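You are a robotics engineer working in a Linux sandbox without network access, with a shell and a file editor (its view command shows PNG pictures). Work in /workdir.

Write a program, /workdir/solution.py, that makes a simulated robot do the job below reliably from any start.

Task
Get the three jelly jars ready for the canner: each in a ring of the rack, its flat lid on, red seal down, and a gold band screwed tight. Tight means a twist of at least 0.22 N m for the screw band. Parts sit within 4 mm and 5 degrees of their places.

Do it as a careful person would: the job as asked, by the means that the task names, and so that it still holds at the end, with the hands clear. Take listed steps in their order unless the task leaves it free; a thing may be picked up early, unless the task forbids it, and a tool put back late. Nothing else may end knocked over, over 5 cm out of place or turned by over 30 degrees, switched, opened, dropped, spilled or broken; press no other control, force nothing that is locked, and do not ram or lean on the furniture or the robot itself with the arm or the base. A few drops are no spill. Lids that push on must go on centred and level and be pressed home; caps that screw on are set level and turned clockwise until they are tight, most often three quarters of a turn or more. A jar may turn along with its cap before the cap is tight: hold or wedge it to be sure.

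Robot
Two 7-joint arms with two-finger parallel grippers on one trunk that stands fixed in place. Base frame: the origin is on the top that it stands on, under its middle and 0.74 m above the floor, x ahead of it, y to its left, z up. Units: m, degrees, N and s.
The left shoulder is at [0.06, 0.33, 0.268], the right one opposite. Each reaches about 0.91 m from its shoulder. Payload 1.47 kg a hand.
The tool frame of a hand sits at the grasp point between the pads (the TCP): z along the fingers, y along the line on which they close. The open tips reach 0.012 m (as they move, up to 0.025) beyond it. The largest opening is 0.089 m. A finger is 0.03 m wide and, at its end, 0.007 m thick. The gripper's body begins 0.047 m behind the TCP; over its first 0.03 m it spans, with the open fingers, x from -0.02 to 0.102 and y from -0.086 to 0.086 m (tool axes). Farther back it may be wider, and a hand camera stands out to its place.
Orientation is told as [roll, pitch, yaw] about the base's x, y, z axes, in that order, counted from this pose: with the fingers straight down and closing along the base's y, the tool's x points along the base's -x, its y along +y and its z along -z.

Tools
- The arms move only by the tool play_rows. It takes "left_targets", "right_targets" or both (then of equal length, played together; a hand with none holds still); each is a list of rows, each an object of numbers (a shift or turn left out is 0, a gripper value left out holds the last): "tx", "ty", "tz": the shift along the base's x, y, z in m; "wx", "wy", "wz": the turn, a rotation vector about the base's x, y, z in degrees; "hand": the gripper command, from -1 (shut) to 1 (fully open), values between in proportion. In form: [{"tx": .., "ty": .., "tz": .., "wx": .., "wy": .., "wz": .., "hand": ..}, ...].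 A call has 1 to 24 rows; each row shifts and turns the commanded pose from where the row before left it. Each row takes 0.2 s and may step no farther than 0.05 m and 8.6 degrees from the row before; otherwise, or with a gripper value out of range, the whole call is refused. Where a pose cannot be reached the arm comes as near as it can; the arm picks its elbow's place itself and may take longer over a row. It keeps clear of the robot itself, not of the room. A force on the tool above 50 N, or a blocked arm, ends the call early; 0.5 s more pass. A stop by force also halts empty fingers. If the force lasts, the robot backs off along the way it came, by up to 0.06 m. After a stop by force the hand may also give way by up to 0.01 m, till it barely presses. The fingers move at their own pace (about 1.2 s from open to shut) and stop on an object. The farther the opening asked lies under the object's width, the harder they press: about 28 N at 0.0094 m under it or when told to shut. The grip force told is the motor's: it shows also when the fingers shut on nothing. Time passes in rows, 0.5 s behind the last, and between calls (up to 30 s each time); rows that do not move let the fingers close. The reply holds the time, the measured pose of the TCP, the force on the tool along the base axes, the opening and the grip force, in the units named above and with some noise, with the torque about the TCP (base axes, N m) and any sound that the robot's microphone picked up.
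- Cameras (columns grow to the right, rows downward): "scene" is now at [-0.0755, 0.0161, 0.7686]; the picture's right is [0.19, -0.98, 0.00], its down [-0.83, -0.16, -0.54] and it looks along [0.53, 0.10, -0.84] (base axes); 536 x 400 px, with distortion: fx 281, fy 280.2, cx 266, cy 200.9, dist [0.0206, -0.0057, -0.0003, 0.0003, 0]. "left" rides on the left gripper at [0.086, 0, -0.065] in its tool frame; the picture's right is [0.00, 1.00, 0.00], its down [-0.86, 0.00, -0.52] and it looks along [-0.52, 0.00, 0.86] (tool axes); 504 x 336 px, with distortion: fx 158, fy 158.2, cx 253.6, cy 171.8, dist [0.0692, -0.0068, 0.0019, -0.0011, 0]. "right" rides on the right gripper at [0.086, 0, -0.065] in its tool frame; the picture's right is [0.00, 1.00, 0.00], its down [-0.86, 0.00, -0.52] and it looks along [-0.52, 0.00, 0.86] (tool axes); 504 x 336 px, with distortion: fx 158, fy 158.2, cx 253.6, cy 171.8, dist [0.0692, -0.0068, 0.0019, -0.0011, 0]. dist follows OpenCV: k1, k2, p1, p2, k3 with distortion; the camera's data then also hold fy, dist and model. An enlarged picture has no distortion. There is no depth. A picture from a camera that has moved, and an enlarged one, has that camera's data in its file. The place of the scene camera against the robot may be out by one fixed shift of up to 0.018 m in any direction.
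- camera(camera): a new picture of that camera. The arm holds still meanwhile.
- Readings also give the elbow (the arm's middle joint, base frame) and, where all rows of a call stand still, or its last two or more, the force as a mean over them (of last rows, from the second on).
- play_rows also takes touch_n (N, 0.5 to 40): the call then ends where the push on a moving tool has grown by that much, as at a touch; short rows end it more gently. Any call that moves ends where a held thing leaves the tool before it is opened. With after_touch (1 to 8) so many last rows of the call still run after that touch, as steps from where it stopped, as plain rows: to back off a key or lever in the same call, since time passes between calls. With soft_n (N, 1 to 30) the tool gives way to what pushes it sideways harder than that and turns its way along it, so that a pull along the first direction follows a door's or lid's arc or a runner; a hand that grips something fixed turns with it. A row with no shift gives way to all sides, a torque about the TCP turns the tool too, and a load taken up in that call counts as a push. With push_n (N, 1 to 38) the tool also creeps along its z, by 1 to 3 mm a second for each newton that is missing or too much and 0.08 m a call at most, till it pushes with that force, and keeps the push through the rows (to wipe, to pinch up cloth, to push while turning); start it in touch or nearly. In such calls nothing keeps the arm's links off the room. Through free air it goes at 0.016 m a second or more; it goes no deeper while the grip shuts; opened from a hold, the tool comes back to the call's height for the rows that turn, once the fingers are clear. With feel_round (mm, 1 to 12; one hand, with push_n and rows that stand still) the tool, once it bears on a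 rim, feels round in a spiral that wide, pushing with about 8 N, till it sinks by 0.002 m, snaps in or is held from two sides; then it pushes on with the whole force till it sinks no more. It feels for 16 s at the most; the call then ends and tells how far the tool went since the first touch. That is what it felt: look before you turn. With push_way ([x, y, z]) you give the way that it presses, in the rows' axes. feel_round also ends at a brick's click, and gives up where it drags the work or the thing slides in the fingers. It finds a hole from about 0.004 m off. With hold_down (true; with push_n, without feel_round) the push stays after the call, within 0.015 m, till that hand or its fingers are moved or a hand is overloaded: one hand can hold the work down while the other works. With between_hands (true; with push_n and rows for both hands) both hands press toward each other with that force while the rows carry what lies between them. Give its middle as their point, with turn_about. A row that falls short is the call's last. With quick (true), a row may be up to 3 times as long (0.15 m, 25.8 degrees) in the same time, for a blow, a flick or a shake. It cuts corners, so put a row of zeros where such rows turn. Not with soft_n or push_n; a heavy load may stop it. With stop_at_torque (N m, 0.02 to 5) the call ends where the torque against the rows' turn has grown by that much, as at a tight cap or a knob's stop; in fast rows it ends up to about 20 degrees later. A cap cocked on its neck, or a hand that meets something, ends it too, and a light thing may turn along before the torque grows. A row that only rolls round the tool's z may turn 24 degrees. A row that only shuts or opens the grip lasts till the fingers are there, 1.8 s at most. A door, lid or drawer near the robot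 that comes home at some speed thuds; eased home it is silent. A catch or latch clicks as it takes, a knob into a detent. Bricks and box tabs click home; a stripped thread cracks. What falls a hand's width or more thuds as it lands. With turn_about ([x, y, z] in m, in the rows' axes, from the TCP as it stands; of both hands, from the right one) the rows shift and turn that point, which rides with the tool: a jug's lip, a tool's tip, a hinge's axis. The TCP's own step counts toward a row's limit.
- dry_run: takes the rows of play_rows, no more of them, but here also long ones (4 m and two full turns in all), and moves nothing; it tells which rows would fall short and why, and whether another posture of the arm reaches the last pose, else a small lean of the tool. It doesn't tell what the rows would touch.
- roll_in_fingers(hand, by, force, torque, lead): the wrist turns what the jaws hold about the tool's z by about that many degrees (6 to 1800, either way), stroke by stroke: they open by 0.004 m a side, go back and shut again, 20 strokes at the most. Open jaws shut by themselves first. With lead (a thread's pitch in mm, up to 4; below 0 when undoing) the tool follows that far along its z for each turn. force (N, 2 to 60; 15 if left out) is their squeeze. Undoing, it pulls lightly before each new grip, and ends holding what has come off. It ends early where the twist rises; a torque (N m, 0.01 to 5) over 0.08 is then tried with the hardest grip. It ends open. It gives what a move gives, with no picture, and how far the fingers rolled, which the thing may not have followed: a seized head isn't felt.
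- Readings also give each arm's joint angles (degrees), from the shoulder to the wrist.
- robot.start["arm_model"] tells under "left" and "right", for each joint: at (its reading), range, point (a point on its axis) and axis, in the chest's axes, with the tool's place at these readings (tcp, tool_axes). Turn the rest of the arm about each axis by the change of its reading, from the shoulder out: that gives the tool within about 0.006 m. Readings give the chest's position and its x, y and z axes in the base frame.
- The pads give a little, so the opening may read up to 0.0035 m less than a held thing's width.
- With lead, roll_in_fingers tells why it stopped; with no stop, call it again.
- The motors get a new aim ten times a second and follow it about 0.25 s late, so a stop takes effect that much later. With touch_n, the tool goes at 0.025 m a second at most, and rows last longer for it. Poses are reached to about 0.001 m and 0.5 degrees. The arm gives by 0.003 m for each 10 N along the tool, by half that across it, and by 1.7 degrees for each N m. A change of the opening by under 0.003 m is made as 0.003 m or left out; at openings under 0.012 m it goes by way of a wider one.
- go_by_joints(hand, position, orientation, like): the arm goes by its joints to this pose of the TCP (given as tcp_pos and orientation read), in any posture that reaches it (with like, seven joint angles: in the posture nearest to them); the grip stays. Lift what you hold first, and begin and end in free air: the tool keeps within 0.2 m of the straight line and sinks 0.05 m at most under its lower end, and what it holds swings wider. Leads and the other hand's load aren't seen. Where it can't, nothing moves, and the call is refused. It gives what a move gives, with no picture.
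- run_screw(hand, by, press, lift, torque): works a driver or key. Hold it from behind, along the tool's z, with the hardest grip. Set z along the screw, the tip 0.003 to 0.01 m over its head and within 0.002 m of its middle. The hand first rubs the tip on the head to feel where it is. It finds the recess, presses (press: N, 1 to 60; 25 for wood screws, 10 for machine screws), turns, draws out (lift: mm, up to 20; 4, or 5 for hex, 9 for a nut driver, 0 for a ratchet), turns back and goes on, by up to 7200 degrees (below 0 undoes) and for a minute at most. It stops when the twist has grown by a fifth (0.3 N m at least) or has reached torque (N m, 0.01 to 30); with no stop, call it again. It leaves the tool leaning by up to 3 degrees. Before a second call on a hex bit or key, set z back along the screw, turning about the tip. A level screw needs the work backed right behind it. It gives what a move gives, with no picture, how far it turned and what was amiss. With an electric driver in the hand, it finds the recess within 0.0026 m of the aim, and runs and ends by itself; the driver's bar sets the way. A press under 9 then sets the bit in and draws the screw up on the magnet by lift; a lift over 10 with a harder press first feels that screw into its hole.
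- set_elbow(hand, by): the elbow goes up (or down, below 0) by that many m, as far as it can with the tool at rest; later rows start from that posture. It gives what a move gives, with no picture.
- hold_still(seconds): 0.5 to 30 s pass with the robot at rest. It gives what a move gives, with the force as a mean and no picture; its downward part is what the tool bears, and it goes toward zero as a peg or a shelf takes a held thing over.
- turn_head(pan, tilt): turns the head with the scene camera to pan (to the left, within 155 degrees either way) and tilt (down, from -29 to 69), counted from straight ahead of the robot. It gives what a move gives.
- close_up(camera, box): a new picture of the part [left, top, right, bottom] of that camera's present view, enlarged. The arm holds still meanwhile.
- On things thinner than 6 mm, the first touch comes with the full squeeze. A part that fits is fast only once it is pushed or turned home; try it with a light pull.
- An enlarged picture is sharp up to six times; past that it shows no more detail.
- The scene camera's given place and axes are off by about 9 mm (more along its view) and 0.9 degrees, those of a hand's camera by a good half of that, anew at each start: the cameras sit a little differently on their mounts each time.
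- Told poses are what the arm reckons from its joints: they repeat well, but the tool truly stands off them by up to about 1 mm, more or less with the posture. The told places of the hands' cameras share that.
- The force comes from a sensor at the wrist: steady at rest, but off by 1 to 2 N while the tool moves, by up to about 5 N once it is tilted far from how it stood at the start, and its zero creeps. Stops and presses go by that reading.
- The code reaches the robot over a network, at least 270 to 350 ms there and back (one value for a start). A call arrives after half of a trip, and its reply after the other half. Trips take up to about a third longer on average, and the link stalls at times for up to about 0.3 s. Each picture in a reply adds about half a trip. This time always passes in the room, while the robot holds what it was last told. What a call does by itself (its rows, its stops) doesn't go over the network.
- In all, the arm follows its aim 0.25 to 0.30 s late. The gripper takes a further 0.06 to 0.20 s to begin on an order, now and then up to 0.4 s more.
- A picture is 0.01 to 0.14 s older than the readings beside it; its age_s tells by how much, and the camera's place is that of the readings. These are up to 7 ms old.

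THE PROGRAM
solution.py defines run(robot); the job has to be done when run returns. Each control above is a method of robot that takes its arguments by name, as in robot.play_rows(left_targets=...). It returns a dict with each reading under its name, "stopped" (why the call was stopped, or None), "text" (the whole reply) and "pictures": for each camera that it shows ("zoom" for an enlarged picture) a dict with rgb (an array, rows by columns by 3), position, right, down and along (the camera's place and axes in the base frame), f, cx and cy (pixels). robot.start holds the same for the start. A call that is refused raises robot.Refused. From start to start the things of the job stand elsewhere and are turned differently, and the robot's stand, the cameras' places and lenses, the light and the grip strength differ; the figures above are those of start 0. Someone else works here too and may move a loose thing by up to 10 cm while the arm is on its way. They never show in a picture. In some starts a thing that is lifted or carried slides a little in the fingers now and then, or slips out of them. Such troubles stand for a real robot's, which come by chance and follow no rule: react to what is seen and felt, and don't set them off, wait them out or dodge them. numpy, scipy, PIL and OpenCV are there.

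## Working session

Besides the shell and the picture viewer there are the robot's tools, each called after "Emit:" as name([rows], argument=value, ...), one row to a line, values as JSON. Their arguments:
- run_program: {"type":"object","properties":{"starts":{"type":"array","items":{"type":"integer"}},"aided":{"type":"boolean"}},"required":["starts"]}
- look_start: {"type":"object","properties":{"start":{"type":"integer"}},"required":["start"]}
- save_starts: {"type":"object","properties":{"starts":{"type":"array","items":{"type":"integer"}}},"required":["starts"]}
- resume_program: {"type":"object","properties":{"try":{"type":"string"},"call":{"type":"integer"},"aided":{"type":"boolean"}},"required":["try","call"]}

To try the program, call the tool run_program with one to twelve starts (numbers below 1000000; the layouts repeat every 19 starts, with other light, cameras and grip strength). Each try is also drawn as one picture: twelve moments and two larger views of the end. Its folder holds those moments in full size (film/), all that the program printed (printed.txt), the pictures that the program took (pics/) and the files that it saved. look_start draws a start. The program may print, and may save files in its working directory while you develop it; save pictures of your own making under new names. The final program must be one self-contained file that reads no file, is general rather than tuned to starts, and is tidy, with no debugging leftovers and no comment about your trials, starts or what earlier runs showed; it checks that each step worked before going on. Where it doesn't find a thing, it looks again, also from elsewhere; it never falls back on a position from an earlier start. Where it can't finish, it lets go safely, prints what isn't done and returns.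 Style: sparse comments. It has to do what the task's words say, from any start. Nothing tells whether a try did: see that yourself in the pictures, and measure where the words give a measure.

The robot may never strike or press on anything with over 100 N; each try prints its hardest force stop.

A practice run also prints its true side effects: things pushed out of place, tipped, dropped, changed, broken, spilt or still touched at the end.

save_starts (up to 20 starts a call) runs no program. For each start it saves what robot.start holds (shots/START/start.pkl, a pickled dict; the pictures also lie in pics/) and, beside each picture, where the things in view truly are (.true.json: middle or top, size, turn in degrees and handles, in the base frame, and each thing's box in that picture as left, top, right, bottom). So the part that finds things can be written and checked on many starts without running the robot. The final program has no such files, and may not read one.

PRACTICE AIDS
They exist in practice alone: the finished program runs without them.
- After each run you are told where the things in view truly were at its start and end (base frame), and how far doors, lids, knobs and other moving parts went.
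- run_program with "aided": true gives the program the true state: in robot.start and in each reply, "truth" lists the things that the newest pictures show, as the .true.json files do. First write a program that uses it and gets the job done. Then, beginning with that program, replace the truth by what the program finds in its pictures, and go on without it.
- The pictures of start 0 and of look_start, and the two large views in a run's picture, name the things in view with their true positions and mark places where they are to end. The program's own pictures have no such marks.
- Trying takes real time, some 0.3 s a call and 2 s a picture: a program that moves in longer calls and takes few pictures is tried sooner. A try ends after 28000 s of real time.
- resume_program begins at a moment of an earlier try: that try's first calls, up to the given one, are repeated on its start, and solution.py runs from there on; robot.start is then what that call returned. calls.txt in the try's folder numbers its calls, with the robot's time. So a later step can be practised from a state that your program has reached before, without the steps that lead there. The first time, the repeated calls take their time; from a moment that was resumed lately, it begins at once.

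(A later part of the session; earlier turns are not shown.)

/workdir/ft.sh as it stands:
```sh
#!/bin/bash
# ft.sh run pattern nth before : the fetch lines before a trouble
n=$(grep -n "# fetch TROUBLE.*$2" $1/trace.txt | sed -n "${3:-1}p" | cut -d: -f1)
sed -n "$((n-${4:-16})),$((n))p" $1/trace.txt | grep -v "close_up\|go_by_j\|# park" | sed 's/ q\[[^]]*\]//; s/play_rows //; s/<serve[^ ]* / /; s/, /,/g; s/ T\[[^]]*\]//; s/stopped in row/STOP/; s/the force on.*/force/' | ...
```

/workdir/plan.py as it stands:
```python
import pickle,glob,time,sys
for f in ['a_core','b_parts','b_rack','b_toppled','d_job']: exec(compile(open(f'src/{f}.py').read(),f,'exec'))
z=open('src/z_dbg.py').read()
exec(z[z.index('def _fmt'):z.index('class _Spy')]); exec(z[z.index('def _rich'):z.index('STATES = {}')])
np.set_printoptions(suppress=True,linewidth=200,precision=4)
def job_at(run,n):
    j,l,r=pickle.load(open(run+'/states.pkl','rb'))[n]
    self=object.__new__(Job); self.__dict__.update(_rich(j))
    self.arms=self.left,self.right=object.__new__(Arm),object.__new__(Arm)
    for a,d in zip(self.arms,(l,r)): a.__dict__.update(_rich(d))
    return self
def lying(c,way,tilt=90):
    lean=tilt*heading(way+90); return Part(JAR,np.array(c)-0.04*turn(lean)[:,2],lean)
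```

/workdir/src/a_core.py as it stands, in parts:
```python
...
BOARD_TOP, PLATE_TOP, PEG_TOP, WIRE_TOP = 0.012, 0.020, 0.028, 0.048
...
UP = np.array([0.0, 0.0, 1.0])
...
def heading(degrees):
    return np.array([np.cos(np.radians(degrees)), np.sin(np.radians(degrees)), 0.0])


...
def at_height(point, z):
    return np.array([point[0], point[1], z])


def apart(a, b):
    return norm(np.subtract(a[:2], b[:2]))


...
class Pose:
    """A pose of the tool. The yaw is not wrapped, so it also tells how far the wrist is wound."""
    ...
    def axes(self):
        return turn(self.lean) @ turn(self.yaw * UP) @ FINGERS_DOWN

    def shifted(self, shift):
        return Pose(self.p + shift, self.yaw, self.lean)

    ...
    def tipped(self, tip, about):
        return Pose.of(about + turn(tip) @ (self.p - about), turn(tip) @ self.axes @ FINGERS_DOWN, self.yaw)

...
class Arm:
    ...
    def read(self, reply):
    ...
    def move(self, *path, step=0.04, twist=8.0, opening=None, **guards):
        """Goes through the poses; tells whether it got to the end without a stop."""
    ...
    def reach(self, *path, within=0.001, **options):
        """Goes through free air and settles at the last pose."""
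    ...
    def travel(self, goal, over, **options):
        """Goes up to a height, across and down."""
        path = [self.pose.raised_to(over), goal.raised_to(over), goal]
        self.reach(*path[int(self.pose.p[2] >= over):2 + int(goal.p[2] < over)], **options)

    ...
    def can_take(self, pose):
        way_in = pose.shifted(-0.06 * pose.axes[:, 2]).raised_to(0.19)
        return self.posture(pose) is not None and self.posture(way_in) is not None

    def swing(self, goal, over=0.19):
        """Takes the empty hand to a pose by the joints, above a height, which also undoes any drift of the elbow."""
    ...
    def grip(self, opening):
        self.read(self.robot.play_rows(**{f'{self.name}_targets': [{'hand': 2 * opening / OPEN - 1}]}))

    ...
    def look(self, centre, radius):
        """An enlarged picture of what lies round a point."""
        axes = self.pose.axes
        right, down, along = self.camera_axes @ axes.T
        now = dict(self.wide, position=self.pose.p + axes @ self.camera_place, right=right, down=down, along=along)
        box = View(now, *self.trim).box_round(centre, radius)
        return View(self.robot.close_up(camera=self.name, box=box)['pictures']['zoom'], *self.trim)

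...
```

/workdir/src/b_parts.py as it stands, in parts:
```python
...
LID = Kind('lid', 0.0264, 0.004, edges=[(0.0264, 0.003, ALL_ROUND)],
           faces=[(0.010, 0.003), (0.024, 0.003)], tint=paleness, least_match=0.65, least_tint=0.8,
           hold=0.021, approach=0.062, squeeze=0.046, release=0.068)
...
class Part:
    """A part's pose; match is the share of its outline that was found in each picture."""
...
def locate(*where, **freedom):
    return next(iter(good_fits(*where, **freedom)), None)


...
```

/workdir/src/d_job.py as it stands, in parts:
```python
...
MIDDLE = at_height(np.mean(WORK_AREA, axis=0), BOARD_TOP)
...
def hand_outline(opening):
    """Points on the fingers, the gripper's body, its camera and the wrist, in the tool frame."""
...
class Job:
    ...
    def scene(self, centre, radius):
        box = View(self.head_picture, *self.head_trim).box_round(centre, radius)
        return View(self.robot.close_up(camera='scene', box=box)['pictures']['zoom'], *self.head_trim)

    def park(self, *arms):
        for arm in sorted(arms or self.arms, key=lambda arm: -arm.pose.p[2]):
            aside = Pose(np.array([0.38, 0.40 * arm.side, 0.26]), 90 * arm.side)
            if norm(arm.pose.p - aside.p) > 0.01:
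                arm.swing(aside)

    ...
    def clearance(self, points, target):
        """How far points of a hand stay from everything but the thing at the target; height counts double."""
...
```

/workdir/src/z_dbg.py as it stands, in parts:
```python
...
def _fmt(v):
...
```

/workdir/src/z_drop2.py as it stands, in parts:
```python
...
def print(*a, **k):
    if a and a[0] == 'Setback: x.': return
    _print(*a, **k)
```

```bash
cd /workdir; ./ft.sh runs/038_start40 stopped 1 12; echo; ./ft.sh runs/038_start40 "met some" 1 16; echo; ./ft.sh runs/038_start41 stopped 1 16; echo; ./ft.sh runs/038_start41 stopped 2 14; grep "drop\|# fetch\|# deliver\|# set_down" runs/038_start41/trace.txt | cut -c1-150 | sed -n 7,16p
```

```text
        jar [0.428,-0.02,0.06] y152.0 t0
        lid [0.48,0.021,0.022] y-25.0 t180
145 move<reach<hover<fetch {'touch_n': 8} t268.9 l [0.4864,0.0289,0.1603] [-0.3,0.0,-89.9] F[-0.5,0.3,0.0] w0.0616 g0.1  
        lid [0.48,0.021,0.022] y-25.0 t180
   # fits [<lid^ [479.5,23.8,22.1] lean[0.6,0.4] m0.93>]
   # pose_for left -> <pose [475.0,23.4,46.1] yaw185 lean[-2.0,20.0]>
147 move<reach<travel<hover {} t275.4 l [0.475,0.0226,0.1598] [0.4,-20.2,-175.5] F[-0.5,0.5,0.2] w0.0616 g0.2  
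        lid [0.48,0.021,0.022] y-25.0 t180
148 move<reach<hover<fetch {'touch_n': 8} t279.6 l [0.4757,0.0226,0.0895] [-0.2,-20.1,-174.9] F[-0.7,0.5,0.1] w0.0616 g0.2 STOP 3 (left hand): force
        lid [0.48,0.021,0.022] y-25.0 t180
   # fetch TROUBLE the left arm was stopped: STOP 3 (left hand): force

258 move<reach<hover<fetch {'touch_n': 8} t506.4 l [0.483,0.0175,0.1597] [0.0,0.3,65.0] F[-0.5,0.6,-0.2] w0.0624 g0.0  
        lid [0.48,0.021,0.022] y-25.0 t180
   # fits [<lid^ [478.6,21.3,22.4] lean[0.3,-1.1] m0.85>]
   # pose_for left -> <pose [474.0,20.8,46.4] yaw185 lean[-2.0,20.0]>
260 move<reach<travel<hover {} t514.2 l [0.4734,0.0212,0.16] [-0.2,-20.0,-175.0] F[-0.6,0.8,-0.2] w0.0624 g0.1  
        lid [0.48,0.021,0.022] y-25.0 t180
261 move<reach<hover<fetch {'touch_n': 8} t519.3 l [0.4741,0.0207,0.0666] [-0.2,-20.0,-175.1] F[-0.6,0.7,-0.3] w0.0624 g0.1  
        lid [0.48,0.021,0.022] y-25.0 t180
   # fits [<lid^ [479.1,22.2,20.5] lean[0.7,-0.2] m0.85>]
   # pose_for left -> <pose [474.5,21.7,44.5] yaw185 lean[-2.0,20.0]>
263 move<reach<hover<fetch {'touch_n': 8} t521.5 l [0.4749,0.0219,0.0667] [0.4,-20.0,-174.8] F[-0.4,0.8,-0.2] w0.0624 g0.1  
        lid [0.48,0.021,0.022] y-25.0 t180
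264 move<fetch {'touch_n': 4} t523.0 l [0.4748,0.0219,0.0631] [0.0,-20.0,-174.8] F[-0.2,0.9,1.1] w0.0624 g0.3 STOP 2 (left hand): force
        lid [0.48,0.021,0.022] y-25.0 t180
   # fetch TROUBLE the fingers met something beside a lid

   # sits_right seat1 -> True
   # check left seat1 -> <jar [426.4,71.8,19.9] lean[-0.0,-0.0] m0.85>
   # pose_for left -> <pose [483.4,22.0,35.3] yaw85 lean[0.0,0.0]>
229 move<reach<swing<fetch {} t450.5 l [0.4255,0.0706,0.1907] [0.0,0.0,-120.1] F[-0.2,-0.3,-0.4] w0.0684 g0.1  
        jar [0.427,0.073,0.06] y78.0 t0
        lid [0.482,0.015,0.022] y-34.0 t0
231 move<reach<hover<fetch {'touch_n': 8} t458.1 l [0.4834,0.022,0.1592] [0.3,-0.1,85.0] F[-0.3,-0.3,-0.2] w0.0623 g0.0  
        lid [0.482,0.015,0.022] y-34.0 t0
   # fits [<lid [482.7,18.6,11.5] lean[6.5,5.3] m0.80>]
   # pose_for left -> <pose [478.4,26.2,35.0] yaw120 lean[0.0,0.0]>
233 move<reach<travel<hover {} t463.1 l [0.4788,0.0258,0.1602] [0.0,0.0,119.9] F[-0.3,-0.4,-0.2] w0.0623 g0.1  
        lid [0.482,0.015,0.022] y-34.0 t0
234 move<reach<hover<fetch {'touch_n': 8} t467.1 l [0.4787,0.0261,0.0912] [-0.2,0.2,119.8] F[-0.2,-0.4,-0.2] w0.0623 g0.2 STOP 3 (left hand): force
        lid [0.482,0.013,0.022] y-35.0 t0
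   # fetch TROUBLE the left arm was stopped: STOP 3 (left hand): force

   # pose_for right -> <pose [359.5,-43.8,35.0] yaw-120 lean[0.0,0.0]>
246 move<reach<swing<fetch {} t487.4 r [0.4269,0.0684,0.1904] [0.0,0.0,120.0] F[0.5,0.6,-0.4] w0.0752 g0.0  
        jar [0.427,0.071,0.06] y77.0 t0
        lid [0.36,-0.037,0.022] y166.0 t180
248 move<reach<hover<fetch {'touch_n': 8} t493.3 r [0.3598,-0.0444,0.1596] [0.0,-0.5,-119.7] F[0.4,0.5,-0.3] w0.0619 g0.1  
        lid [0.36,-0.037,0.022] y166.0 t180
   # fits [<lid^ [360.1,-35.5,21.4] lean[0.9,0.7] m0.90>]
   # pose_for right -> <pose [362.0,-31.4,45.4] yaw-115 lean[18.0,-8.0]>
250 move<reach<travel<hover {} t498.3 r [0.3623,-0.0313,0.1599] [0.0,20.1,-115.3] F[0.5,0.4,-0.4] w0.0619 g0.1  
        lid [0.36,-0.037,0.022] y166.0 t180
251 move<reach<hover<fetch {'touch_n': 8} t501.4 r [0.3625,-0.0315,0.1159] [-0.3,20.5,-115.1] F[0.6,-1.0,1.7] w0.0623 g0.2 STOP 2 (right hand): force
        lid [0.36,-0.037,0.022] y166.0 t180
   # fetch TROUBLE the right arm was stopped: STOP 2 (right hand): force
   # fetch right -> <jar [289.9, -251.6, 13.0] lean[-0.0, 0.0] m0.90>
90 close_up look<in_hand<carry<_dropper 
   # deliver right jar -> None
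   # fetch left -> <lid [484.9, 175.0, 27.6] lean[0.2, -0.1] m0.87>
116 play_rows move<reach<_dropper<deliver {} t224.1 l [0.4852, 0.1749, 0.1348] [-0.1, -0.3, 105.0] F[0.0, -0.2, -0.2] T[0.04, 0.01, -0.01] w0.0521 g16
117 play_rows move<reach<_dropper<deliver {} t226.8 l [0.445, 0.0411, 0.1345] [0.4, 2.2, 104.9] F[0.0, -0.3, -0.2] T[0.04, 0.0, -0.02] w0.0521 g16.3 q
118 play_rows move<_dropper<deliver<serve {} t228.9 l [0.4337, 0.0025, 0.1346] [0.4, 2.2, 104.9] F[-0.1, -0.1, 0.1] T[0.01, 0.0, -0.01] w0.0749 g0.0 q
119 hold_still _dropper<deliver<serve<step {'seconds': 2}
121 go_by_joints swing<park<_dropper<deliver  t235.6 l [0.3798, 0.4007, 0.2601] [0.0, 0.1, 90.0] F[-0.1, -0.2, 0.0] T[0.02, -0.02, -0.01] w0.0749 g0.0
122 close_up scene<_dropper<deliver<serve 
```

```bash
cd /workdir; grep -B7 -A1 "grip<take<fetch" runs/038_start37/trace.txt | grep -v "jar \[\|close_up\|hover" | sed 's/ q\[[^]]*\]//; s/play_rows //; s/<serve[^ ]* / /; s/, /,/g; s/stopped in row/STOP/; s/the force on.*/force/' | grep "fits\|pose_for\|take\|move<" | sed -n '13,60p' | cut -c1-170; echo; grep -B7 -A1 "grip<take<fetch" runs/037_start35/trace.txt | sed 's/ q\[[^]]*\]//; s/play_rows //; s/<serve[^ ]* / /; s/, /,/g; s/stopped in row/STOP/; s/the force on.*/force/' | grep "fits\|pose_for\|take\|move<" | cut -c1-170
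```

```text
113 grip<take<fetch {} t207.2 l [0.4864,0.1759,0.0493] [0.0,-0.6,-129.7] F[0.3,-0.2,0.1] T[0.05,0.05,0.0] w0.0525 g17.6  
   # fits [<lid^ [522.1,21.9,11.6] lean[0.7,-0.1] m0.80>]
   # pose_for left -> <pose [517.5,21.5,35.6] yaw185 lean[-2.0,20.0]>
135 move<fetch {'touch_n': 4} t252.5 l [0.5185,0.0209,0.0363] [0.0,-20.0,-175.0] F[0.2,-0.8,0.7] T[0.08,0.04,-0.03] w0.0623 g0.0 STOP 4 (left hand): force
136 move<reach<fetch {} t253.9 l [0.5181,0.0212,0.0374] [0.0,-20.0,-175.0] F[0.4,-0.5,0.0] T[0.08,0.06,-0.04] w0.0623 g0.0  
137 grip<take<fetch {} t255.8 l [0.5198,0.021,0.0409] [0.1,-19.5,-174.9] F[1.2,-0.1,4.8] T[0.11,-0.01,-0.05] w0.0423 g1.1  
   # fits [<lid [486.2,243.7,27.6] lean[0.7,-0.2] m0.91>]
   # pose_for left -> <pose [486.2,243.7,48.6] yaw95 lean[0.0,0.0]>
155 move<fetch {'touch_n': 4} t288.8 l [0.4862,0.2431,0.0485] [0.1,-0.1,95.0] F[0.3,-0.8,-0.1] T[0.12,0.04,-0.01] w0.0621 g0.1  
156 grip<take<fetch {} t290.9 l [0.4863,0.243,0.0488] [0.1,0.0,95.0] F[0.3,-0.7,0.0] T[0.11,0.05,-0.01] w0.0525 g17.5  
   # fits [<lid [435.2,168.7,12.2] lean[0.0,-0.2] m0.93>]
   # pose_for left -> <pose [435.2,168.7,35.2] yaw225 lean[0.0,0.0]>
177 move<fetch {'touch_n': 4} t331.3 l [0.4356,0.1692,0.0353] [-0.1,0.0,-134.8] F[0.4,-0.7,-0.2] T[0.12,0.06,-0.01] w0.0621 g0.1  
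178 grip<take<fetch {} t333.3 l [0.4357,0.1692,0.0355] [0.0,0.0,-134.8] F[0.5,-0.9,0.0] T[0.12,0.08,-0.01] w0.0525 g17.9  
   # fits [<lid [486.0,311.6,27.8] lean[0.2,-0.1] m0.89>]
   # pose_for left -> <pose [486.0,311.6,48.8] yaw105 lean[0.0,0.0]>
204 move<fetch {'touch_n': 4} t380.4 l [0.4864,0.3113,0.049] [-0.1,0.2,104.7] F[0.3,-0.7,-0.2] T[0.11,0.04,-0.01] w0.0623 g0.0  
205 grip<take<fetch {} t382.0 l [0.4865,0.3113,0.0491] [-0.1,0.2,104.7] F[0.3,-0.8,-0.1] T[0.12,0.04,-0.01] w0.0519 g17.7  
   # fits [<lid^ [522.2,20.9,11.7] lean[0.3,-0.4] m0.84>]
   # pose_for left -> <pose [517.7,20.5,35.7] yaw185 lean[-2.0,20.0]>
232 move<fetch {'touch_n': 4} t432.9 l [0.5171,0.0204,0.0364] [-0.1,-20.2,-175.3] F[0.3,-0.6,0.2] T[0.08,0.02,-0.04] w0.0621 g0.1  
233 grip<take<fetch {} t435.1 l [0.5201,0.0196,0.0407] [0.1,-19.7,-175.2] F[0.4,-0.6,1.3] T[0.13,0.03,-0.05] w0.0461 g0.2 STOP 1 (left hand): the held thing left the tool
   # pose_for left -> <pose [517.9,19.9,35.7] yaw185 lean[-2.0,20.0]>
254 move<fetch {'touch_n': 4} t479.5 l [0.5186,0.0199,0.0365] [0.3,-19.9,-174.9] F[0.5,0.4,2.2] T[0.17,0.06,-0.03] w0.0623 g0.9  
255 grip<take<fetch {} t481.5 l [0.5197,0.0189,0.0405] [0.1,-19.9,-174.8] F[0.5,-0.5,0.8] T[0.07,0.07,-0.05] w0.0461 g0.1 STOP 1 (left hand): the held thing left the tool
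   # fits [<lid^ [521.9,19.4,11.6] lean[0.2,-0.2] m0.85>]
   # pose_for left -> <pose [517.4,19.0,35.6] yaw185 lean[-2.0,20.0]>
274 move<fetch {'touch_n': 4} t516.7 l [0.517,0.0193,0.0363] [0.0,-19.6,-174.6] F[-0.2,-0.9,2.9] T[0.12,0.06,-0.05] w0.0621 g0.5  
275 grip<take<fetch {} t519.0 l [0.5195,0.0196,0.0407] [0.1,-19.3,-174.8] F[0.5,-0.9,1.2] T[0.1,0.07,-0.05] w0.0455 g0.1 STOP 1 (left hand): the held thing left the tool;
   # fits [<lid^ [521.5,19.4,11.5] lean[0.5,-0.1] m0.81>]
   # pose_for left -> <pose [517.0,19.0,35.5] yaw185 lean[-2.0,20.0]>
294 move<fetch {'touch_n': 4} t556.3 l [0.5171,0.0186,0.0363] [0.0,-19.9,-175.0] F[2.0,-0.7,2.1] T[0.14,0.03,-0.09] w0.0621 g0.1  
295 grip<take<fetch {} t558.4 l [0.5183,0.0184,0.0406] [0.2,-19.3,-175.0] F[1.3,-0.3,8.4] T[0.12,-0.05,-0.07] w0.0432 g0.0  
   # fits [<lid^ [521.7,18.1,11.6] lean[-0.7,0.1] m0.82>]
   # pose_for left -> <pose [525.6,15.9,35.6] yaw150 lean[-10.0,-17.0]>
314 move<fetch {'touch_n': 4} t594.2 l [0.5265,0.0157,0.0363] [0.0,20.3,150.1] F[1.8,-1.1,2.2] T[0.17,-0.08,-0.02] w0.0623 g0.7  
315 grip<take<fetch {} t595.8 l [0.5271,0.0163,0.0383] [0.0,20.1,150.1] F[0.9,0.5,5.6] T[0.1,0.05,0.01] w0.0516 g17.9  
   # fits [<lid [470.4,-111.7,12.8] lean[-0.2,-0.2] m0.93>]
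   # pose_for right -> <pose [470.4,-111.7,35.8] yaw-205 lean[0.0,0.0]>
352 move<fetch {'touch_n': 4} t676.2 r [0.47,-0.1115,0.0365] [0.1,0.2,154.7] F[-0.2,0.2,0.3] T[-0.04,-0.04,0.01] w0.0621 g0.0  
353 grip<take<fetch {} t678.2 r [0.4712,-0.1108,0.0385] [-0.4,-0.1,154.8] F[-0.4,0.1,4.7] T[-0.03,-0.06,0.01] w0.0461 g0.2  

240 move<reach<hover<fetch {'touch_n': 8} t451.6 l [0.4951,0.0906,0.0551] [0.0,-20.1,-144.8] F[0.6,-0.3,-0.7] T[0.03,0.13,-0.03] w0.062 g0.1  
   # fits [<lid^ [499.2,92.8,12.2] lean[0.3,-0.4] m0.86>]
   # pose_for left -> <pose [495.4,90.2,36.2] yaw215 lean[-11.0,16.0]>
242 move<fetch {'touch_n': 4} t454.3 l [0.4952,0.0907,0.0365] [0.0,-20.0,-144.8] F[0.9,0.2,1.1] T[0.01,0.13,-0.01] w0.062 g0.0  
243 grip<take<fetch {} t456.6 l [0.4956,0.0906,0.0386] [0.2,-19.7,-145.2] F[1.1,0.3,3.0] T[0.08,0.16,-0.03] w0.0516 g16.4  
278 move<reach<hover<fetch {'touch_n': 8} t537.2 r [0.4697,-0.1105,0.0563] [0.2,0.2,154.8] F[0.3,0.2,0.1] T[-0.04,0.04,-0.01] w0.0616 g0.0  
   # fits [<lid [470.2,-110.5,12.2] lean[-0.3,-0.1] m0.94>]
   # pose_for right -> <pose [470.2,-110.5,35.2] yaw-205 lean[0.0,0.0]>
280 move<fetch {'touch_n': 4} t540.0 r [0.4709,-0.1101,0.0349] [-0.2,-0.1,155.3] F[0.3,0.2,0.1] T[-0.05,0.04,-0.01] w0.0616 g0.1  
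281 grip<take<fetch {} t542.3 r [0.4709,-0.1102,0.0351] [-0.2,-0.1,155.3] F[0.4,0.1,0.3] T[-0.04,0.06,-0.01] w0.0516 g21.7  
```

```bash
cd /workdir; grep STEP runs/038_start37/trace.txt | sed -n 4,6p; cat > src/z_exp.py <<'E'
def _exp(self, seats):
    arm = self.left
    self.park(); self.scene(MIDDLE, 0.36)
    c = np.array([t for t in SPY.truth if t['name'] == 'flat lid' and t['centre'][2] < 0.02][0]['centre'])
    YAW = 185
    arm.swing(Pose(at_height(c, 0.16), YAW))
    for tilt, off, pre, squeeze in VARIANTS:
        arm.reach(Pose(at_height(c + [0.005, 0, 0], 0.07), YAW, -10 * heading(YAW + 90)), opening=0.066)
        p = locate(arm.look(c, 0.05), [Part(LID.upside_down, at_height(c, BOARD_TOP))], 0.01); c = p.foot
        pose = Pose(c + 0.021 * UP - np.sign(tilt) * off * heading(YAW), YAW).tipped(tilt * heading(YAW + 90), c)
        arm.reach(pose.shifted(0.012 * UP), opening=pre)
        arm.move(pose.shifted(-0.004 * UP), step=0.002, touch_n=3)
        z0 = arm.pose.p[2] - pose.p[2]
        arm.grip(squeeze)
        r = (round(z0, 4), round(arm.pose.p[2] - pose.p[2], 4), arm.force[2], arm.width, SPY.state['left_gripper_force'])
        print(tilt, off, pre, squeeze, 'grip', *r, SPY.n)
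        arm.grip(0.066)
    raise KeyboardInterrupt
Job.step = _exp
VARIANTS = [(t, o, p, s) for t in (-20, -28) for o in (0.010, 0.0125, 0.015, 0.017) for p, s in ((0.062, 0.046), (0.057, 0.046), (0.057, 0.049))]
_run2 = run
def run(robot):
    with suppress(KeyboardInterrupt): _run2(robot)
E
python3 resume.py runs/038_start37 120; ./build.sh a_core.py b_parts.py b_rack.py b_toppled.py d_job.py y_res.py z_dbg.py z_exp.py
```

```text
   # STEP at call 96 [('jar', False), ('jar', False), ('jar', False)]
   # STEP at call 120 [('jar', False), ('jar', False), ('jar', False)]
   # STEP at call 139 [('jar', False), ('jar', False), ('jar', False)]
```

Emit:
resume_program(try="038_start37", call=120, aided=true)

```text
start 37: the program ran to its end; ended at 476 s after 155 calls; force stops 0; side effects: none; picture: runs/039_start37/film.png
truly, at the start (base frame, m): jelly jar middle [0.36, -0.135, 0.052], turned 78.0 degrees; flat lid middle [0.485, 0.175, 0.03], turned 90.0 degrees; jelly jar middle [0.337, -0.243, 0.052], turned -60.0 degrees; flat lid middle [0.485, 0.243, 0.03], turned 90.0 degrees; jelly jar middle [0.496, -0.232, 0.052], turned 2.0 degrees; flat lid middle [0.485, 0.311, 0.03], turned 90.0 degrees; screw band middle [0.556, 0.184, 0.02], turned 5.0 degrees; screw band middle [0.504, 0.393, 0.008], turned -59.0 degrees; screw band middle [0.286, 0.288, 0.02], turned 87.0 degrees; canning rack middle [0.4, 0.025, 0.03], turned 90.0 degrees; parts board middle [0.43, 0.025, 0.014], turned 90.0 degrees; leaflet middle [0.17, 0.025, 0.133], turned 90.0 degrees
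truly, at the end (base frame, m): jelly jar middle [0.428, 0.072, 0.06], turned 78.0 degrees; flat lid middle [0.515, 0.011, 0.014], turned 33.0 degrees; jelly jar middle [0.347, 0.024, 0.06], turned -60.0 degrees; flat lid middle [0.485, 0.243, 0.03], turned 90.0 degrees; jelly jar middle [0.427, -0.021, 0.06], turned -78.0 degrees; flat lid middle [0.485, 0.311, 0.03], turned 90.0 degrees; screw band middle [0.556, 0.184, 0.02], turned 5.0 degrees; screw band middle [0.504, 0.393, 0.008], turned -59.0 degrees; screw band middle [0.286, 0.288, 0.02], turned 87.0 degrees; parts board middle [0.43, 0.025, 0.014], turned 90.0 degrees; canning rack middle [0.4, 0.025, 0.03], turned 90.0 degrees; leaflet middle [0.17, 0.025, 0.133], turned 90.0 degrees
-20 0.01 0.062 0.046 grip 0.0019 0.0063 6.4 0.0447 0.0 127
-20 0.01 0.057 0.046 grip 0.0027 0.0061 1.3 0.0455 0.6 134
-20 0.01 0.057 0.049 grip 0.0032 0.005 4.0 0.0496 0.7 140
-20 0.0125 0.062 0.046 grip 0.0009 0.0052 0.6 0.0461 0.2 146
-20 0.0125 0.057 0.046 grip 0.0021 0.0056 0.8 0.0461 0.8 152
-20 0.0125 0.057 0.049 grip 0.002 0.0045 1.9 0.0493 0.1 158
-20 0.015 0.062 0.046 grip 0.0002 0.0046 7.0 0.0423 1.9 164
-20 0.015 0.057 0.046 grip 0.001 0.0042 5.7 0.0464 1.2 171
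-20 0.015 0.057 0.049 grip 0.0011 0.0039 2.1 0.0493 0.0 178
-20 0.017 0.062 0.046 grip -0.0008 0.0017 5.9 0.0513 15.6 184
-20 0.017 0.057 0.046 grip 0.0006 0.0014 2.5 0.0519 17.3 191
-20 0.017 0.057 0.049 grip 0.0005 0.0012 2.7 0.0519 17.7 197
-28 0.01 0.062 0.046 grip 0.0026 0.0066 1.6 0.0464 0.0 204
-28 0.01 0.057 0.046 grip 0.0037 0.0068 0.6 0.0461 0.0 210
-28 0.01 0.057 0.049 grip 0.0033 0.0061 2.3 0.0493 0.0 216
-28 0.0125 0.062 0.046 grip 0.0012 0.0054 1.5 0.0461 0.1 222
-28 0.0125 0.057 0.046 grip 0.0022 0.0051 4.4 0.0464 0.0 228
-28 0.0125 0.057 0.049 grip 0.0023 0.0049 2.3 0.0496 0.1 235
-28 0.015 0.062 0.046 grip 0.0002 0.0042 1.6 0.0461 0.1 242
-28 0.015 0.057 0.046 grip 0.0011 0.0045 0.9 0.0464 0.5 248
-28 0.015 0.057 0.049 grip 0.0011 0.0035 1.9 0.0496 0.6 254
-28 0.017 0.062 0.046 grip -0.0008 0.0033 5.3 0.0447 2.3 260
-28 0.017 0.057 0.046 grip 0.0001 0.0012 3.2 0.0519 17.7 268
-28 0.017 0.057 0.049 grip 0.0002 0.001 3.0 0.0519 17.6 274
```

```bash
cd /workdir; python3 - <<'E'
s=open('src/z_exp.py').read()
s=s.replace("for tilt, off, pre, squeeze in VARIANTS:","for YAW, tilt, off, pre, squeeze in VARIANTS:")
s=s.replace("        print(tilt, off, pre, squeeze, 'grip', *r, SPY.n)\n","""        arm.move(arm.pose.shifted(0.02 * UP), step=0.01); arm.look(c, 0.05)
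        t = [t for t in SPY.truth if t['name'] == 'flat lid' and apart(t['centre'], c) < 0.03]
        print(YAW, tilt, off, 'grip', *r, [(u['centre'][2], u['tilt']) for u in t])
        if t and t[0]['centre'][2] > 0.02: arm.move(arm.pose.shifted(-0.025 * UP), step=0.003, touch_n=2)
""")
s=s[:s.index('VARIANTS = ')]+"VARIANTS = [(y, t, o, 0.062, 0.046) for y, t in ((185, -20), (150, -20), (150, 20), (210, 20)) for o in (0.014, 0.017, 0.019, 0.021, 0.023)]\n"+s[s.index('_run2 = run'):]
s=s.replace("arm.reach(Pose(at_height(c + [0.005, 0, 0], 0.07), YAW, -10 * heading(YAW + 90)), opening=0.066)","arm.travel(Pose(at_height(c, 0.07), YAW), 0.15 * (abs(YAW - arm.pose.yaw) > 5), opening=0.066)")
s=s.replace("(150, 20), (210, 20)","(25, 20), (50, 20)")
open('src/z_exp.py','w').write(s)
E
./build.sh a_core.py b_parts.py b_rack.py b_toppled.py d_job.py y_res.py z_dbg.py z_exp.py; cat > /tmp/q.py <<'E'
exec(open('/workdir/plan.py').read())
j=job_at('runs/038_start37',139); c=np.array([0.521,0.021,0.012]); print(_fmt(j.loose))
for y in range(25,290,15):
    row=[]
    for t in (-20,20,0):
        p=Pose(c+0.021*UP-np.sign(t)*0.019*heading(y),y).tipped(t*heading(y+90),c)
        row.append((round(float(j.clearance(p.p+hand_outline(0.062)@p.axes.T,c)),3), j.left.can_take(p)))
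    print(y,row)
E
python3 /tmp/q.py
```

```text
[<lid [486.0, 242.5, 28.0] lean[0.0, 0.0] m0.99> <lid [485.5, 310.0, 28.0] lean[0.0, 0.0] m0.98> <band [286.0, 286.0, 12.0] lean[0.0, 0.0] m0.92> <band [492.0, 386.0, 12.0] lean[0.0, 0.0] m0.91> <band [556.0, 184.0, 12.0] lean[0.0, 0.0] m0.91>]
25 [(-0.018, True), (-0.0, True), (-0.018, True)]
40 [(-0.017, True), (-0.002, True), (-0.017, True)]
55 [(-0.005, True), (-0.003, True), (-0.011, True)]
70 [(-0.005, True), (-0.008, True), (-0.012, True)]
85 [(-0.009, True), (-0.009, True), (-0.009, True)]
100 [(-0.009, True), (-0.007, True), (-0.011, True)]
115 [(-0.01, True), (-0.01, True), (-0.012, True)]
130 [(-0.002, False), (-0.001, True), (-0.008, True)]
145 [(-0.002, False), (0.004, True), (-0.001, True)]
160 [(0.005, False), (0.003, True), (0.008, True)]
175 [(0.009, True), (0.005, True), (0.012, True)]
190 [(0.009, True), (-0.002, True), (0.009, True)]
205 [(-0.0, True), (0.004, True), (0.002, True)]
220 [(-0.002, True), (-0.002, True), (-0.006, True)]
235 [(-0.003, True), (-0.005, True), (-0.011, True)]
250 [(-0.008, True), (-0.005, True), (-0.012, True)]
265 [(-0.009, True), (-0.009, True), (-0.009, True)]
280 [(-0.007, True), (-0.009, True), (-0.011, True)]
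```

```bash
cd /workdir; sed -i 's/((185, -20), (150, -20), (25, 20), (50, 20))/((185, -20), (170, 20), (150, 20), (175, -30))/' src/z_exp.py; ./build.sh a_core.py b_parts.py b_rack.py b_toppled.py d_job.py y_res.py z_dbg.py z_exp.py
```

```text
(no output)
```

Emit:
resume_program(try="038_start37", call=120, aided=true)

```text
start 37: the program ran to its end; ended at 464 s after 152 calls; force stops 0; side effects: none; picture: runs/040_start37/film.png
truly, at the start (base frame, m): jelly jar middle [0.36, -0.135, 0.052], turned 78.0 degrees; flat lid middle [0.485, 0.175, 0.03], turned 90.0 degrees; jelly jar middle [0.337, -0.243, 0.052], turned -60.0 degrees; flat lid middle [0.485, 0.243, 0.03], turned 90.0 degrees; jelly jar middle [0.496, -0.232, 0.052], turned 2.0 degrees; flat lid middle [0.485, 0.311, 0.03], turned 90.0 degrees; screw band middle [0.556, 0.184, 0.02], turned 5.0 degrees; screw band middle [0.504, 0.393, 0.008], turned -59.0 degrees; screw band middle [0.286, 0.288, 0.02], turned 87.0 degrees; canning rack middle [0.4, 0.025, 0.03], turned 90.0 degrees; parts board middle [0.43, 0.025, 0.014], turned 90.0 degrees; leaflet middle [0.17, 0.025, 0.133], turned 90.0 degrees
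truly, at the end (base frame, m): jelly jar middle [0.427, 0.072, 0.06], turned 78.0 degrees; flat lid middle [0.516, 0.027, 0.018], turned 33.0 degrees; jelly jar middle [0.347, 0.024, 0.06], turned -60.0 degrees; flat lid middle [0.485, 0.243, 0.03], turned 90.0 degrees; jelly jar middle [0.427, -0.021, 0.06], turned -78.0 degrees; flat lid middle [0.485, 0.311, 0.03], turned 90.0 degrees; screw band middle [0.556, 0.184, 0.02], turned 5.0 degrees; screw band middle [0.504, 0.393, 0.008], turned -59.0 degrees; screw band middle [0.286, 0.288, 0.02], turned 87.0 degrees; parts board middle [0.43, 0.025, 0.014], turned 90.0 degrees; canning rack middle [0.4, 0.025, 0.03], turned 90.0 degrees; leaflet middle [0.171, 0.026, 0.133], turned 90.0 degrees
185 -20 0.014 grip 0.0005 0.005 7.4 0.0423 1.9 [(0.014, 180)]
185 -20 0.017 grip -0.0003 0.0031 6.0 0.0464 0.1 [(0.014, 180)]
185 -20 0.019 grip -0.0013 0.0029 8.4 0.0432 2.1 [(0.014, 180)]
185 -20 0.021 grip -0.0017 0.0025 1.2 0.0464 0.0 [(0.014, 180)]
185 -20 0.023 grip -0.0029 0.0017 1.3 0.0461 0.1 [(0.014, 180)]
170 20 0.014 grip 0.0006 0.0027 3.7 0.0519 18.3 [(0.032, 180)]
170 20 0.017 grip -0.0001 0.0043 -0.1 0.0467 0.1 [(0.014, 180)]
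170 20 0.019 grip -0.001 0.0035 0.3 0.0464 0.4 [(0.014, 180)]
170 20 0.021 grip -0.0017 0.0025 1.5 0.0455 0.0 [(0.014, 180)]
170 20 0.023 grip -0.0025 0.0002 0.2 0.0464 0.0 [(0.014, 180)]
150 20 0.014 grip 0.0003 0.0026 2.4 0.0516 17.6 [(0.032, 175)]
150 20 0.017 grip -0.0005 0.0038 0.4 0.0455 0.4 [(0.014, 180)]
150 20 0.019 grip -0.0012 0.003 5.0 0.0429 0.9 [(0.014, 180)]
150 20 0.021 grip -0.0017 0.0029 -0.6 0.0461 0.1 [(0.014, 180)]
150 20 0.023 grip -0.0029 0.0008 -0.3 0.0461 0.1 [(0.014, 180)]
175 -30 0.014 grip 0.0006 0.0026 4.1 0.0519 17.6 [(0.014, 180)]
175 -30 0.017 grip -0.0007 0.0007 4.0 0.0519 17.6 [(0.014, 180)]
175 -30 0.019 grip -0.0016 0.0004 4.3 0.0519 17.1 [(0.032, 176)]
Traceback (most recent call last):
  File "solution.py", line 1434, in run
    _run(SPY)
    ~~~~^^^^^
  File "solution.py", line 1326, in run
    job.work()
    ~~~~~~~~^^
  File "solution.py", line 1305, in work
    self.step(seats)
    ~~~~~~~~~^^^^^^^
  File "solution.py", line 1449, in _exp
    p = locate(arm.look(c, 0.05), [Part(LID.upside_down, at_height(c, BOARD_TOP))], 0.01); c = p.foot
                                                                                               ^^^^^^
AttributeError: 'NoneType' object has no attribute 'foot'
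Traceback (most recent call last):
  File "solution.py", line 1434, in run
    _run(SPY)
    ~~~~^^^^^
  File "solution.py", line 1326, in run
    job.work()
    ~~~~~~~~^^
  File "solution.py", line 1305, in work
    self.step(seats)
    ~~~~~~~~~^^^^^^^
  File "solution.py", line 1449, in _exp
    p = locate(arm.look(c, 0.05), [Part(LID.upside_down, at_height(c, BOARD_TOP))], 0.01); c = p.foot
                                                                                               ^^^^^^
AttributeError: 'NoneType' object has no attribute 'foot'
```

```bash
cd /workdir; a=$(grep -n "STEP at call 173" runs/038_start41/trace.txt | cut -d: -f1); b=$(grep -n "^229 " runs/038_start41/trace.txt | cut -d: -f1); sed -n "$a,${b}p" runs/038_start41/trace.txt | grep "#\|take\|lower\|let_go\|carry\|lid \[" | grep -v "park\|fits \[\]\|sits\|check\|note_loose\|pose_for" | sed 's/ q\[[^]]*\]//; s/play_rows //; s/<serve[^ ]* / /; s/, /,/g; s/ T\[[^]]*\]//; s/stopped in row/STOP/; s/the force on.*/force/' | cut -c1-150 | uniq | head -70
```

```text
   # STEP at call 173 [('lid',False),('jar',False),('jar',False)]
   # next_pair lid -> [seat2 <lid [401.8,126.2,12.8] lean[-19.0,0.0] m0.89>]
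   # fits [<jar [347.3,26.3,19.4] lean[0.0,0.0] m0.92>]
   # fits [<jar [347.3,26.2,20.4] lean[-0.0,-0.0] m0.81>]
   # inspect left seat2 -> <jar [347.3,26.2,20.4] lean[-0.0,-0.0] m0.81>
        lid [0.4,0.125,0.02] y95.0 t16
   # fits [<lid [399.5,124.2,18.6] lean[-36.2,0.7] m0.96>]
        lid [0.4,0.125,0.02] y95.0 t16
   # fits [<lid [399.6,123.7,17.3] lean[-16.6,0.4] m0.90>]
        lid [0.4,0.125,0.02] y95.0 t16
188 grip<take<fetch {} t364.1 l [0.4,0.1337,0.0376] [0.2,0.0,-90.0] F[-0.1,-0.1,0.0] w0.0524 g16.5  
        lid [0.399,0.125,0.02] y95.0 t16
   # fetch left -> <lid [399.6,123.7,17.3] lean[-16.6,0.4] m0.90>
189 move<reach<travel<carry {} t369.5 l [0.5303,0.1192,0.1351] [-0.1,-0.2,164.9] F[-0.3,-0.3,-0.3] w0.0524 g16.4  
        lid [0.521,0.122,0.117] y-10.0 t17
190 close_up look<in_hand<carry<_dropper 
   # in_hand left lid -> <lid [530.2,119.3,114.1] lean[0.1,0.2] m0.00>
191 move<lower<set_down {'touch_n': 2} t375.7 l [0.5305,0.1198,0.0626] [-0.1,-0.2,165.0] F[-0.3,-0.5,-0.1] w0.0524 g17.1  
        lid [0.521,0.122,0.044] y-10.0 t17
192 move<lower<set_down {'touch_n': 2} t378.6 l [0.5302,0.1192,0.0379] [-0.1,-0.2,164.9] F[-0.3,-0.3,-0.2] w0.0524 g17.0 STOP 10 (left hand): force
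        lid [0.52,0.122,0.02] y-10.0 t11
   # lower left -> 0.0049
193 grip<let_go<set_down {} t380.1 l [0.5302,0.1192,0.038] [-0.1,-0.2,165.0] F[-0.3,-0.3,-0.3] w0.0684 g0.0  
        lid [0.52,0.122,0.014] y-10.0 t0
194 move<reach<let_go<set_down {} t382.3 l [0.5301,0.1193,0.1598] [-0.1,-0.2,165.0] F[-0.3,-0.4,-0.2] w0.0684 g0.0  
        lid [0.52,0.122,0.014] y-10.0 t0
   # set_down left lid -> <lid [530.0,120.0,12.0] lean[0.0,0.0] m0.00>
        lid [0.52,0.122,0.014] y-10.0 t0
   # fits [<lid [519.5,121.7,12.0] lean[-0.4,0.2] m0.95>]
        lid [0.52,0.122,0.014] y-10.0 t0
   # fits [<lid [519.4,121.9,11.4] lean[0.0,0.5] m0.90>]
        lid [0.52,0.122,0.014] y-10.0 t0
202 grip<take<fetch {} t398.9 l [0.5206,0.1217,0.0359] [0.0,0.1,165.0] F[0.0,0.8,3.6] w0.0524 g16.5  
        lid [0.52,0.122,0.014] y-9.0 t0
   # fetch left -> <lid [519.4,121.9,11.4] lean[0.0,0.5] m0.90>
203 move<reach<travel<carry {} t403.6 l [0.3472,0.0257,0.1332] [0.3,-0.5,175.0] F[-0.2,-0.4,-0.2] w0.0524 g16.3  
        jar [0.348,0.027,0.06] y-51.0 t0 | lid [0.347,0.026,0.111] y1.0 t1
204 move<reach<travel<carry {} t405.1 l [0.3475,0.0257,0.1352] [0.2,0.0,175.0] F[-0.1,-0.4,-0.3] w0.0524 g16.3  
        jar [0.348,0.027,0.06] y-51.0 t0 | lid [0.347,0.026,0.113] y1.0 t0
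205 close_up look<in_hand<carry<_dropper 
   # in_hand left lid -> <lid [347.5,25.6,111.6] lean[-0.2,0.0] m0.65>
206 move<lower<deliver {'touch_n': 2} t407.9 l [0.347,0.0257,0.1216] [0.1,0.5,175.0] F[-0.2,-0.2,0.4] w0.0524 g15.7 STOP 7 (left hand): force
        jar [0.348,0.026,0.06] y-51.0 t0 | lid [0.347,0.026,0.1] y1.0 t0
   # lower left -> -0.0000
207 grip<let_go<deliver {} t409.5 l [0.347,0.0267,0.1214] [0.1,0.5,175.0] F[-0.3,-0.5,-0.2] w0.0684 g0.1  
        jar [0.348,0.026,0.06] y-51.0 t0 | lid [0.347,0.026,0.1] y1.0 t0
208 move<reach<let_go<deliver {} t411.0 l [0.3471,0.0266,0.1604] [-0.1,0.3,175.0] F[-0.2,-0.4,-0.2] w0.0684 g0.1  
        jar [0.348,0.026,0.06] y-51.0 t0 | lid [0.347,0.026,0.1] y1.0 t0
   # deliver left lid -> None
        jar [0.348,0.026,0.06] y-51.0 t0 | lid [0.347,0.026,0.1] y1.0 t0
   # fits [<lid [346.6,25.2,97.8] lean[0.1,0.1] m0.92>]
        jar [0.348,0.026,0.06] y-51.0 t0 | lid [0.347,0.026,0.1] y1.0 t0
   # fits [<lid [346.7,25.2,97.4] lean[-0.5,-0.3] m0.89>]
   # inspect left seat2 -> <lid [346.7,25.2,97.4] lean[-0.5,-0.3] m0.89>
   # serve lid seat2 -> None
   # STEP at call 213 [('lid',False),('jar',False),('lid',False)]
        jar [0.348,0.026,0.06] y-51.0 t0 | lid [0.347,0.026,0.1] y1.0 t0
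   # next_pair lid -> [seat1 <lid [482.6,13.9,15.5] lean[25.0,0.0] m0.93>]
   # fits [<jar [426.3,71.9,19.0] lean[0.0,-0.0] m0.96>]
   # fits [<jar [426.4,71.8,19.9] lean[-0.0,-0.0] m0.85>]
   # inspect left seat1 -> <jar [426.4,71.8,19.9] lean[-0.0,-0.0] m0.85>
```

```bash
cd /workdir; cat > /tmp/q.py <<'E'
exec(open('/workdir/plan.py').read())
j=job_at('runs/038_start41',213)
for c in ([0.482,0.015,0.020],[0.48,0.021,0.020],[0.486,0.026,0.020],[0.361,-0.037,0.020],[0.36,0.09,0.02],[0.47,0.025,0.02],[0.462,0.275,0.012],[0.44,0.14,0.012],[0.45,0.21,0.012]):
  c=np.array(c); out=[]
  for off,t in ((0,0),(0.009,0),(-0.009,0),(-.015,20),(.015,-20),(-.015,32),(.015,-32),(-.015,45),(.015,-45)):
    best=(-1,)
    for y in range(25,290,5):
        p=Pose(c+0.021*UP+off*heading(y),y).tipped(t*heading(y+90),c)
        r=round(1000*float(j.clearance(p.p+hand_outline(0.062)@p.axes.T,c)))
        if (r>best[0] or len(best)==1) and j.left.can_take(p): best=(r,y)
    out.append(best)
  print(c,out)
E
python3 /tmp/q.py
```

```text
[0.482 0.015 0.02 ] [(-6, 180), (-8, 240), (3, 180), (-8, 30), (-6, 185), (-3, 25), (-3, 195), (-2, 35), (-9, 215)]
[0.48  0.021 0.02 ] [(-8, 180), (-12, 235), (1, 180), (-12, 35), (-10, 180), (-7, 30), (-7, 65), (-6, 35), (-11, 60)]
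[0.486 0.026 0.02 ] [(-2, 180), (-10, 115), (7, 180), (-9, 180), (-4, 180), (-6, 35), (-6, 215), (-4, 35), (-5, 215)]
[ 0.361 -0.037  0.02 ] [(-15, 95), (-7, 240), (-7, 60), (-15, 275), (-14, 120), (-13, 120), (-13, 85), (-10, 240), (-11, 60)]
[0.36 0.09 0.02] [(-11, 120), (-3, 120), (-12, 260), (-12, 55), (-12, 235), (-10, 120), (-11, 55), (-6, 120), (-11, 55)]
[0.47  0.025 0.02 ] [(-15, 90), (-15, 100), (-9, 180), (-16, 135), (-17, 45), (-16, 120), (-17, 60), (-13, 105), (-13, 70)]
[0.462 0.275 0.012] [(7, 95), (9, 80), (9, 105), (11, 110), (10, 75), (12, 255), (12, 75), (12, 260), (1, 255)]
[0.44  0.14  0.012] [(-4, 115), (-1, 120), (-2, 215), (-4, 50), (8, 250), (15, 75), (12, 270), (20, 75), (-24, 185)]
[0.45  0.21  0.012] [(7, 180), (14, 180), (6, 105), (4, 110), (13, 175), (6, 105), (14, 175), (11, 180), (-12, 180)]
```

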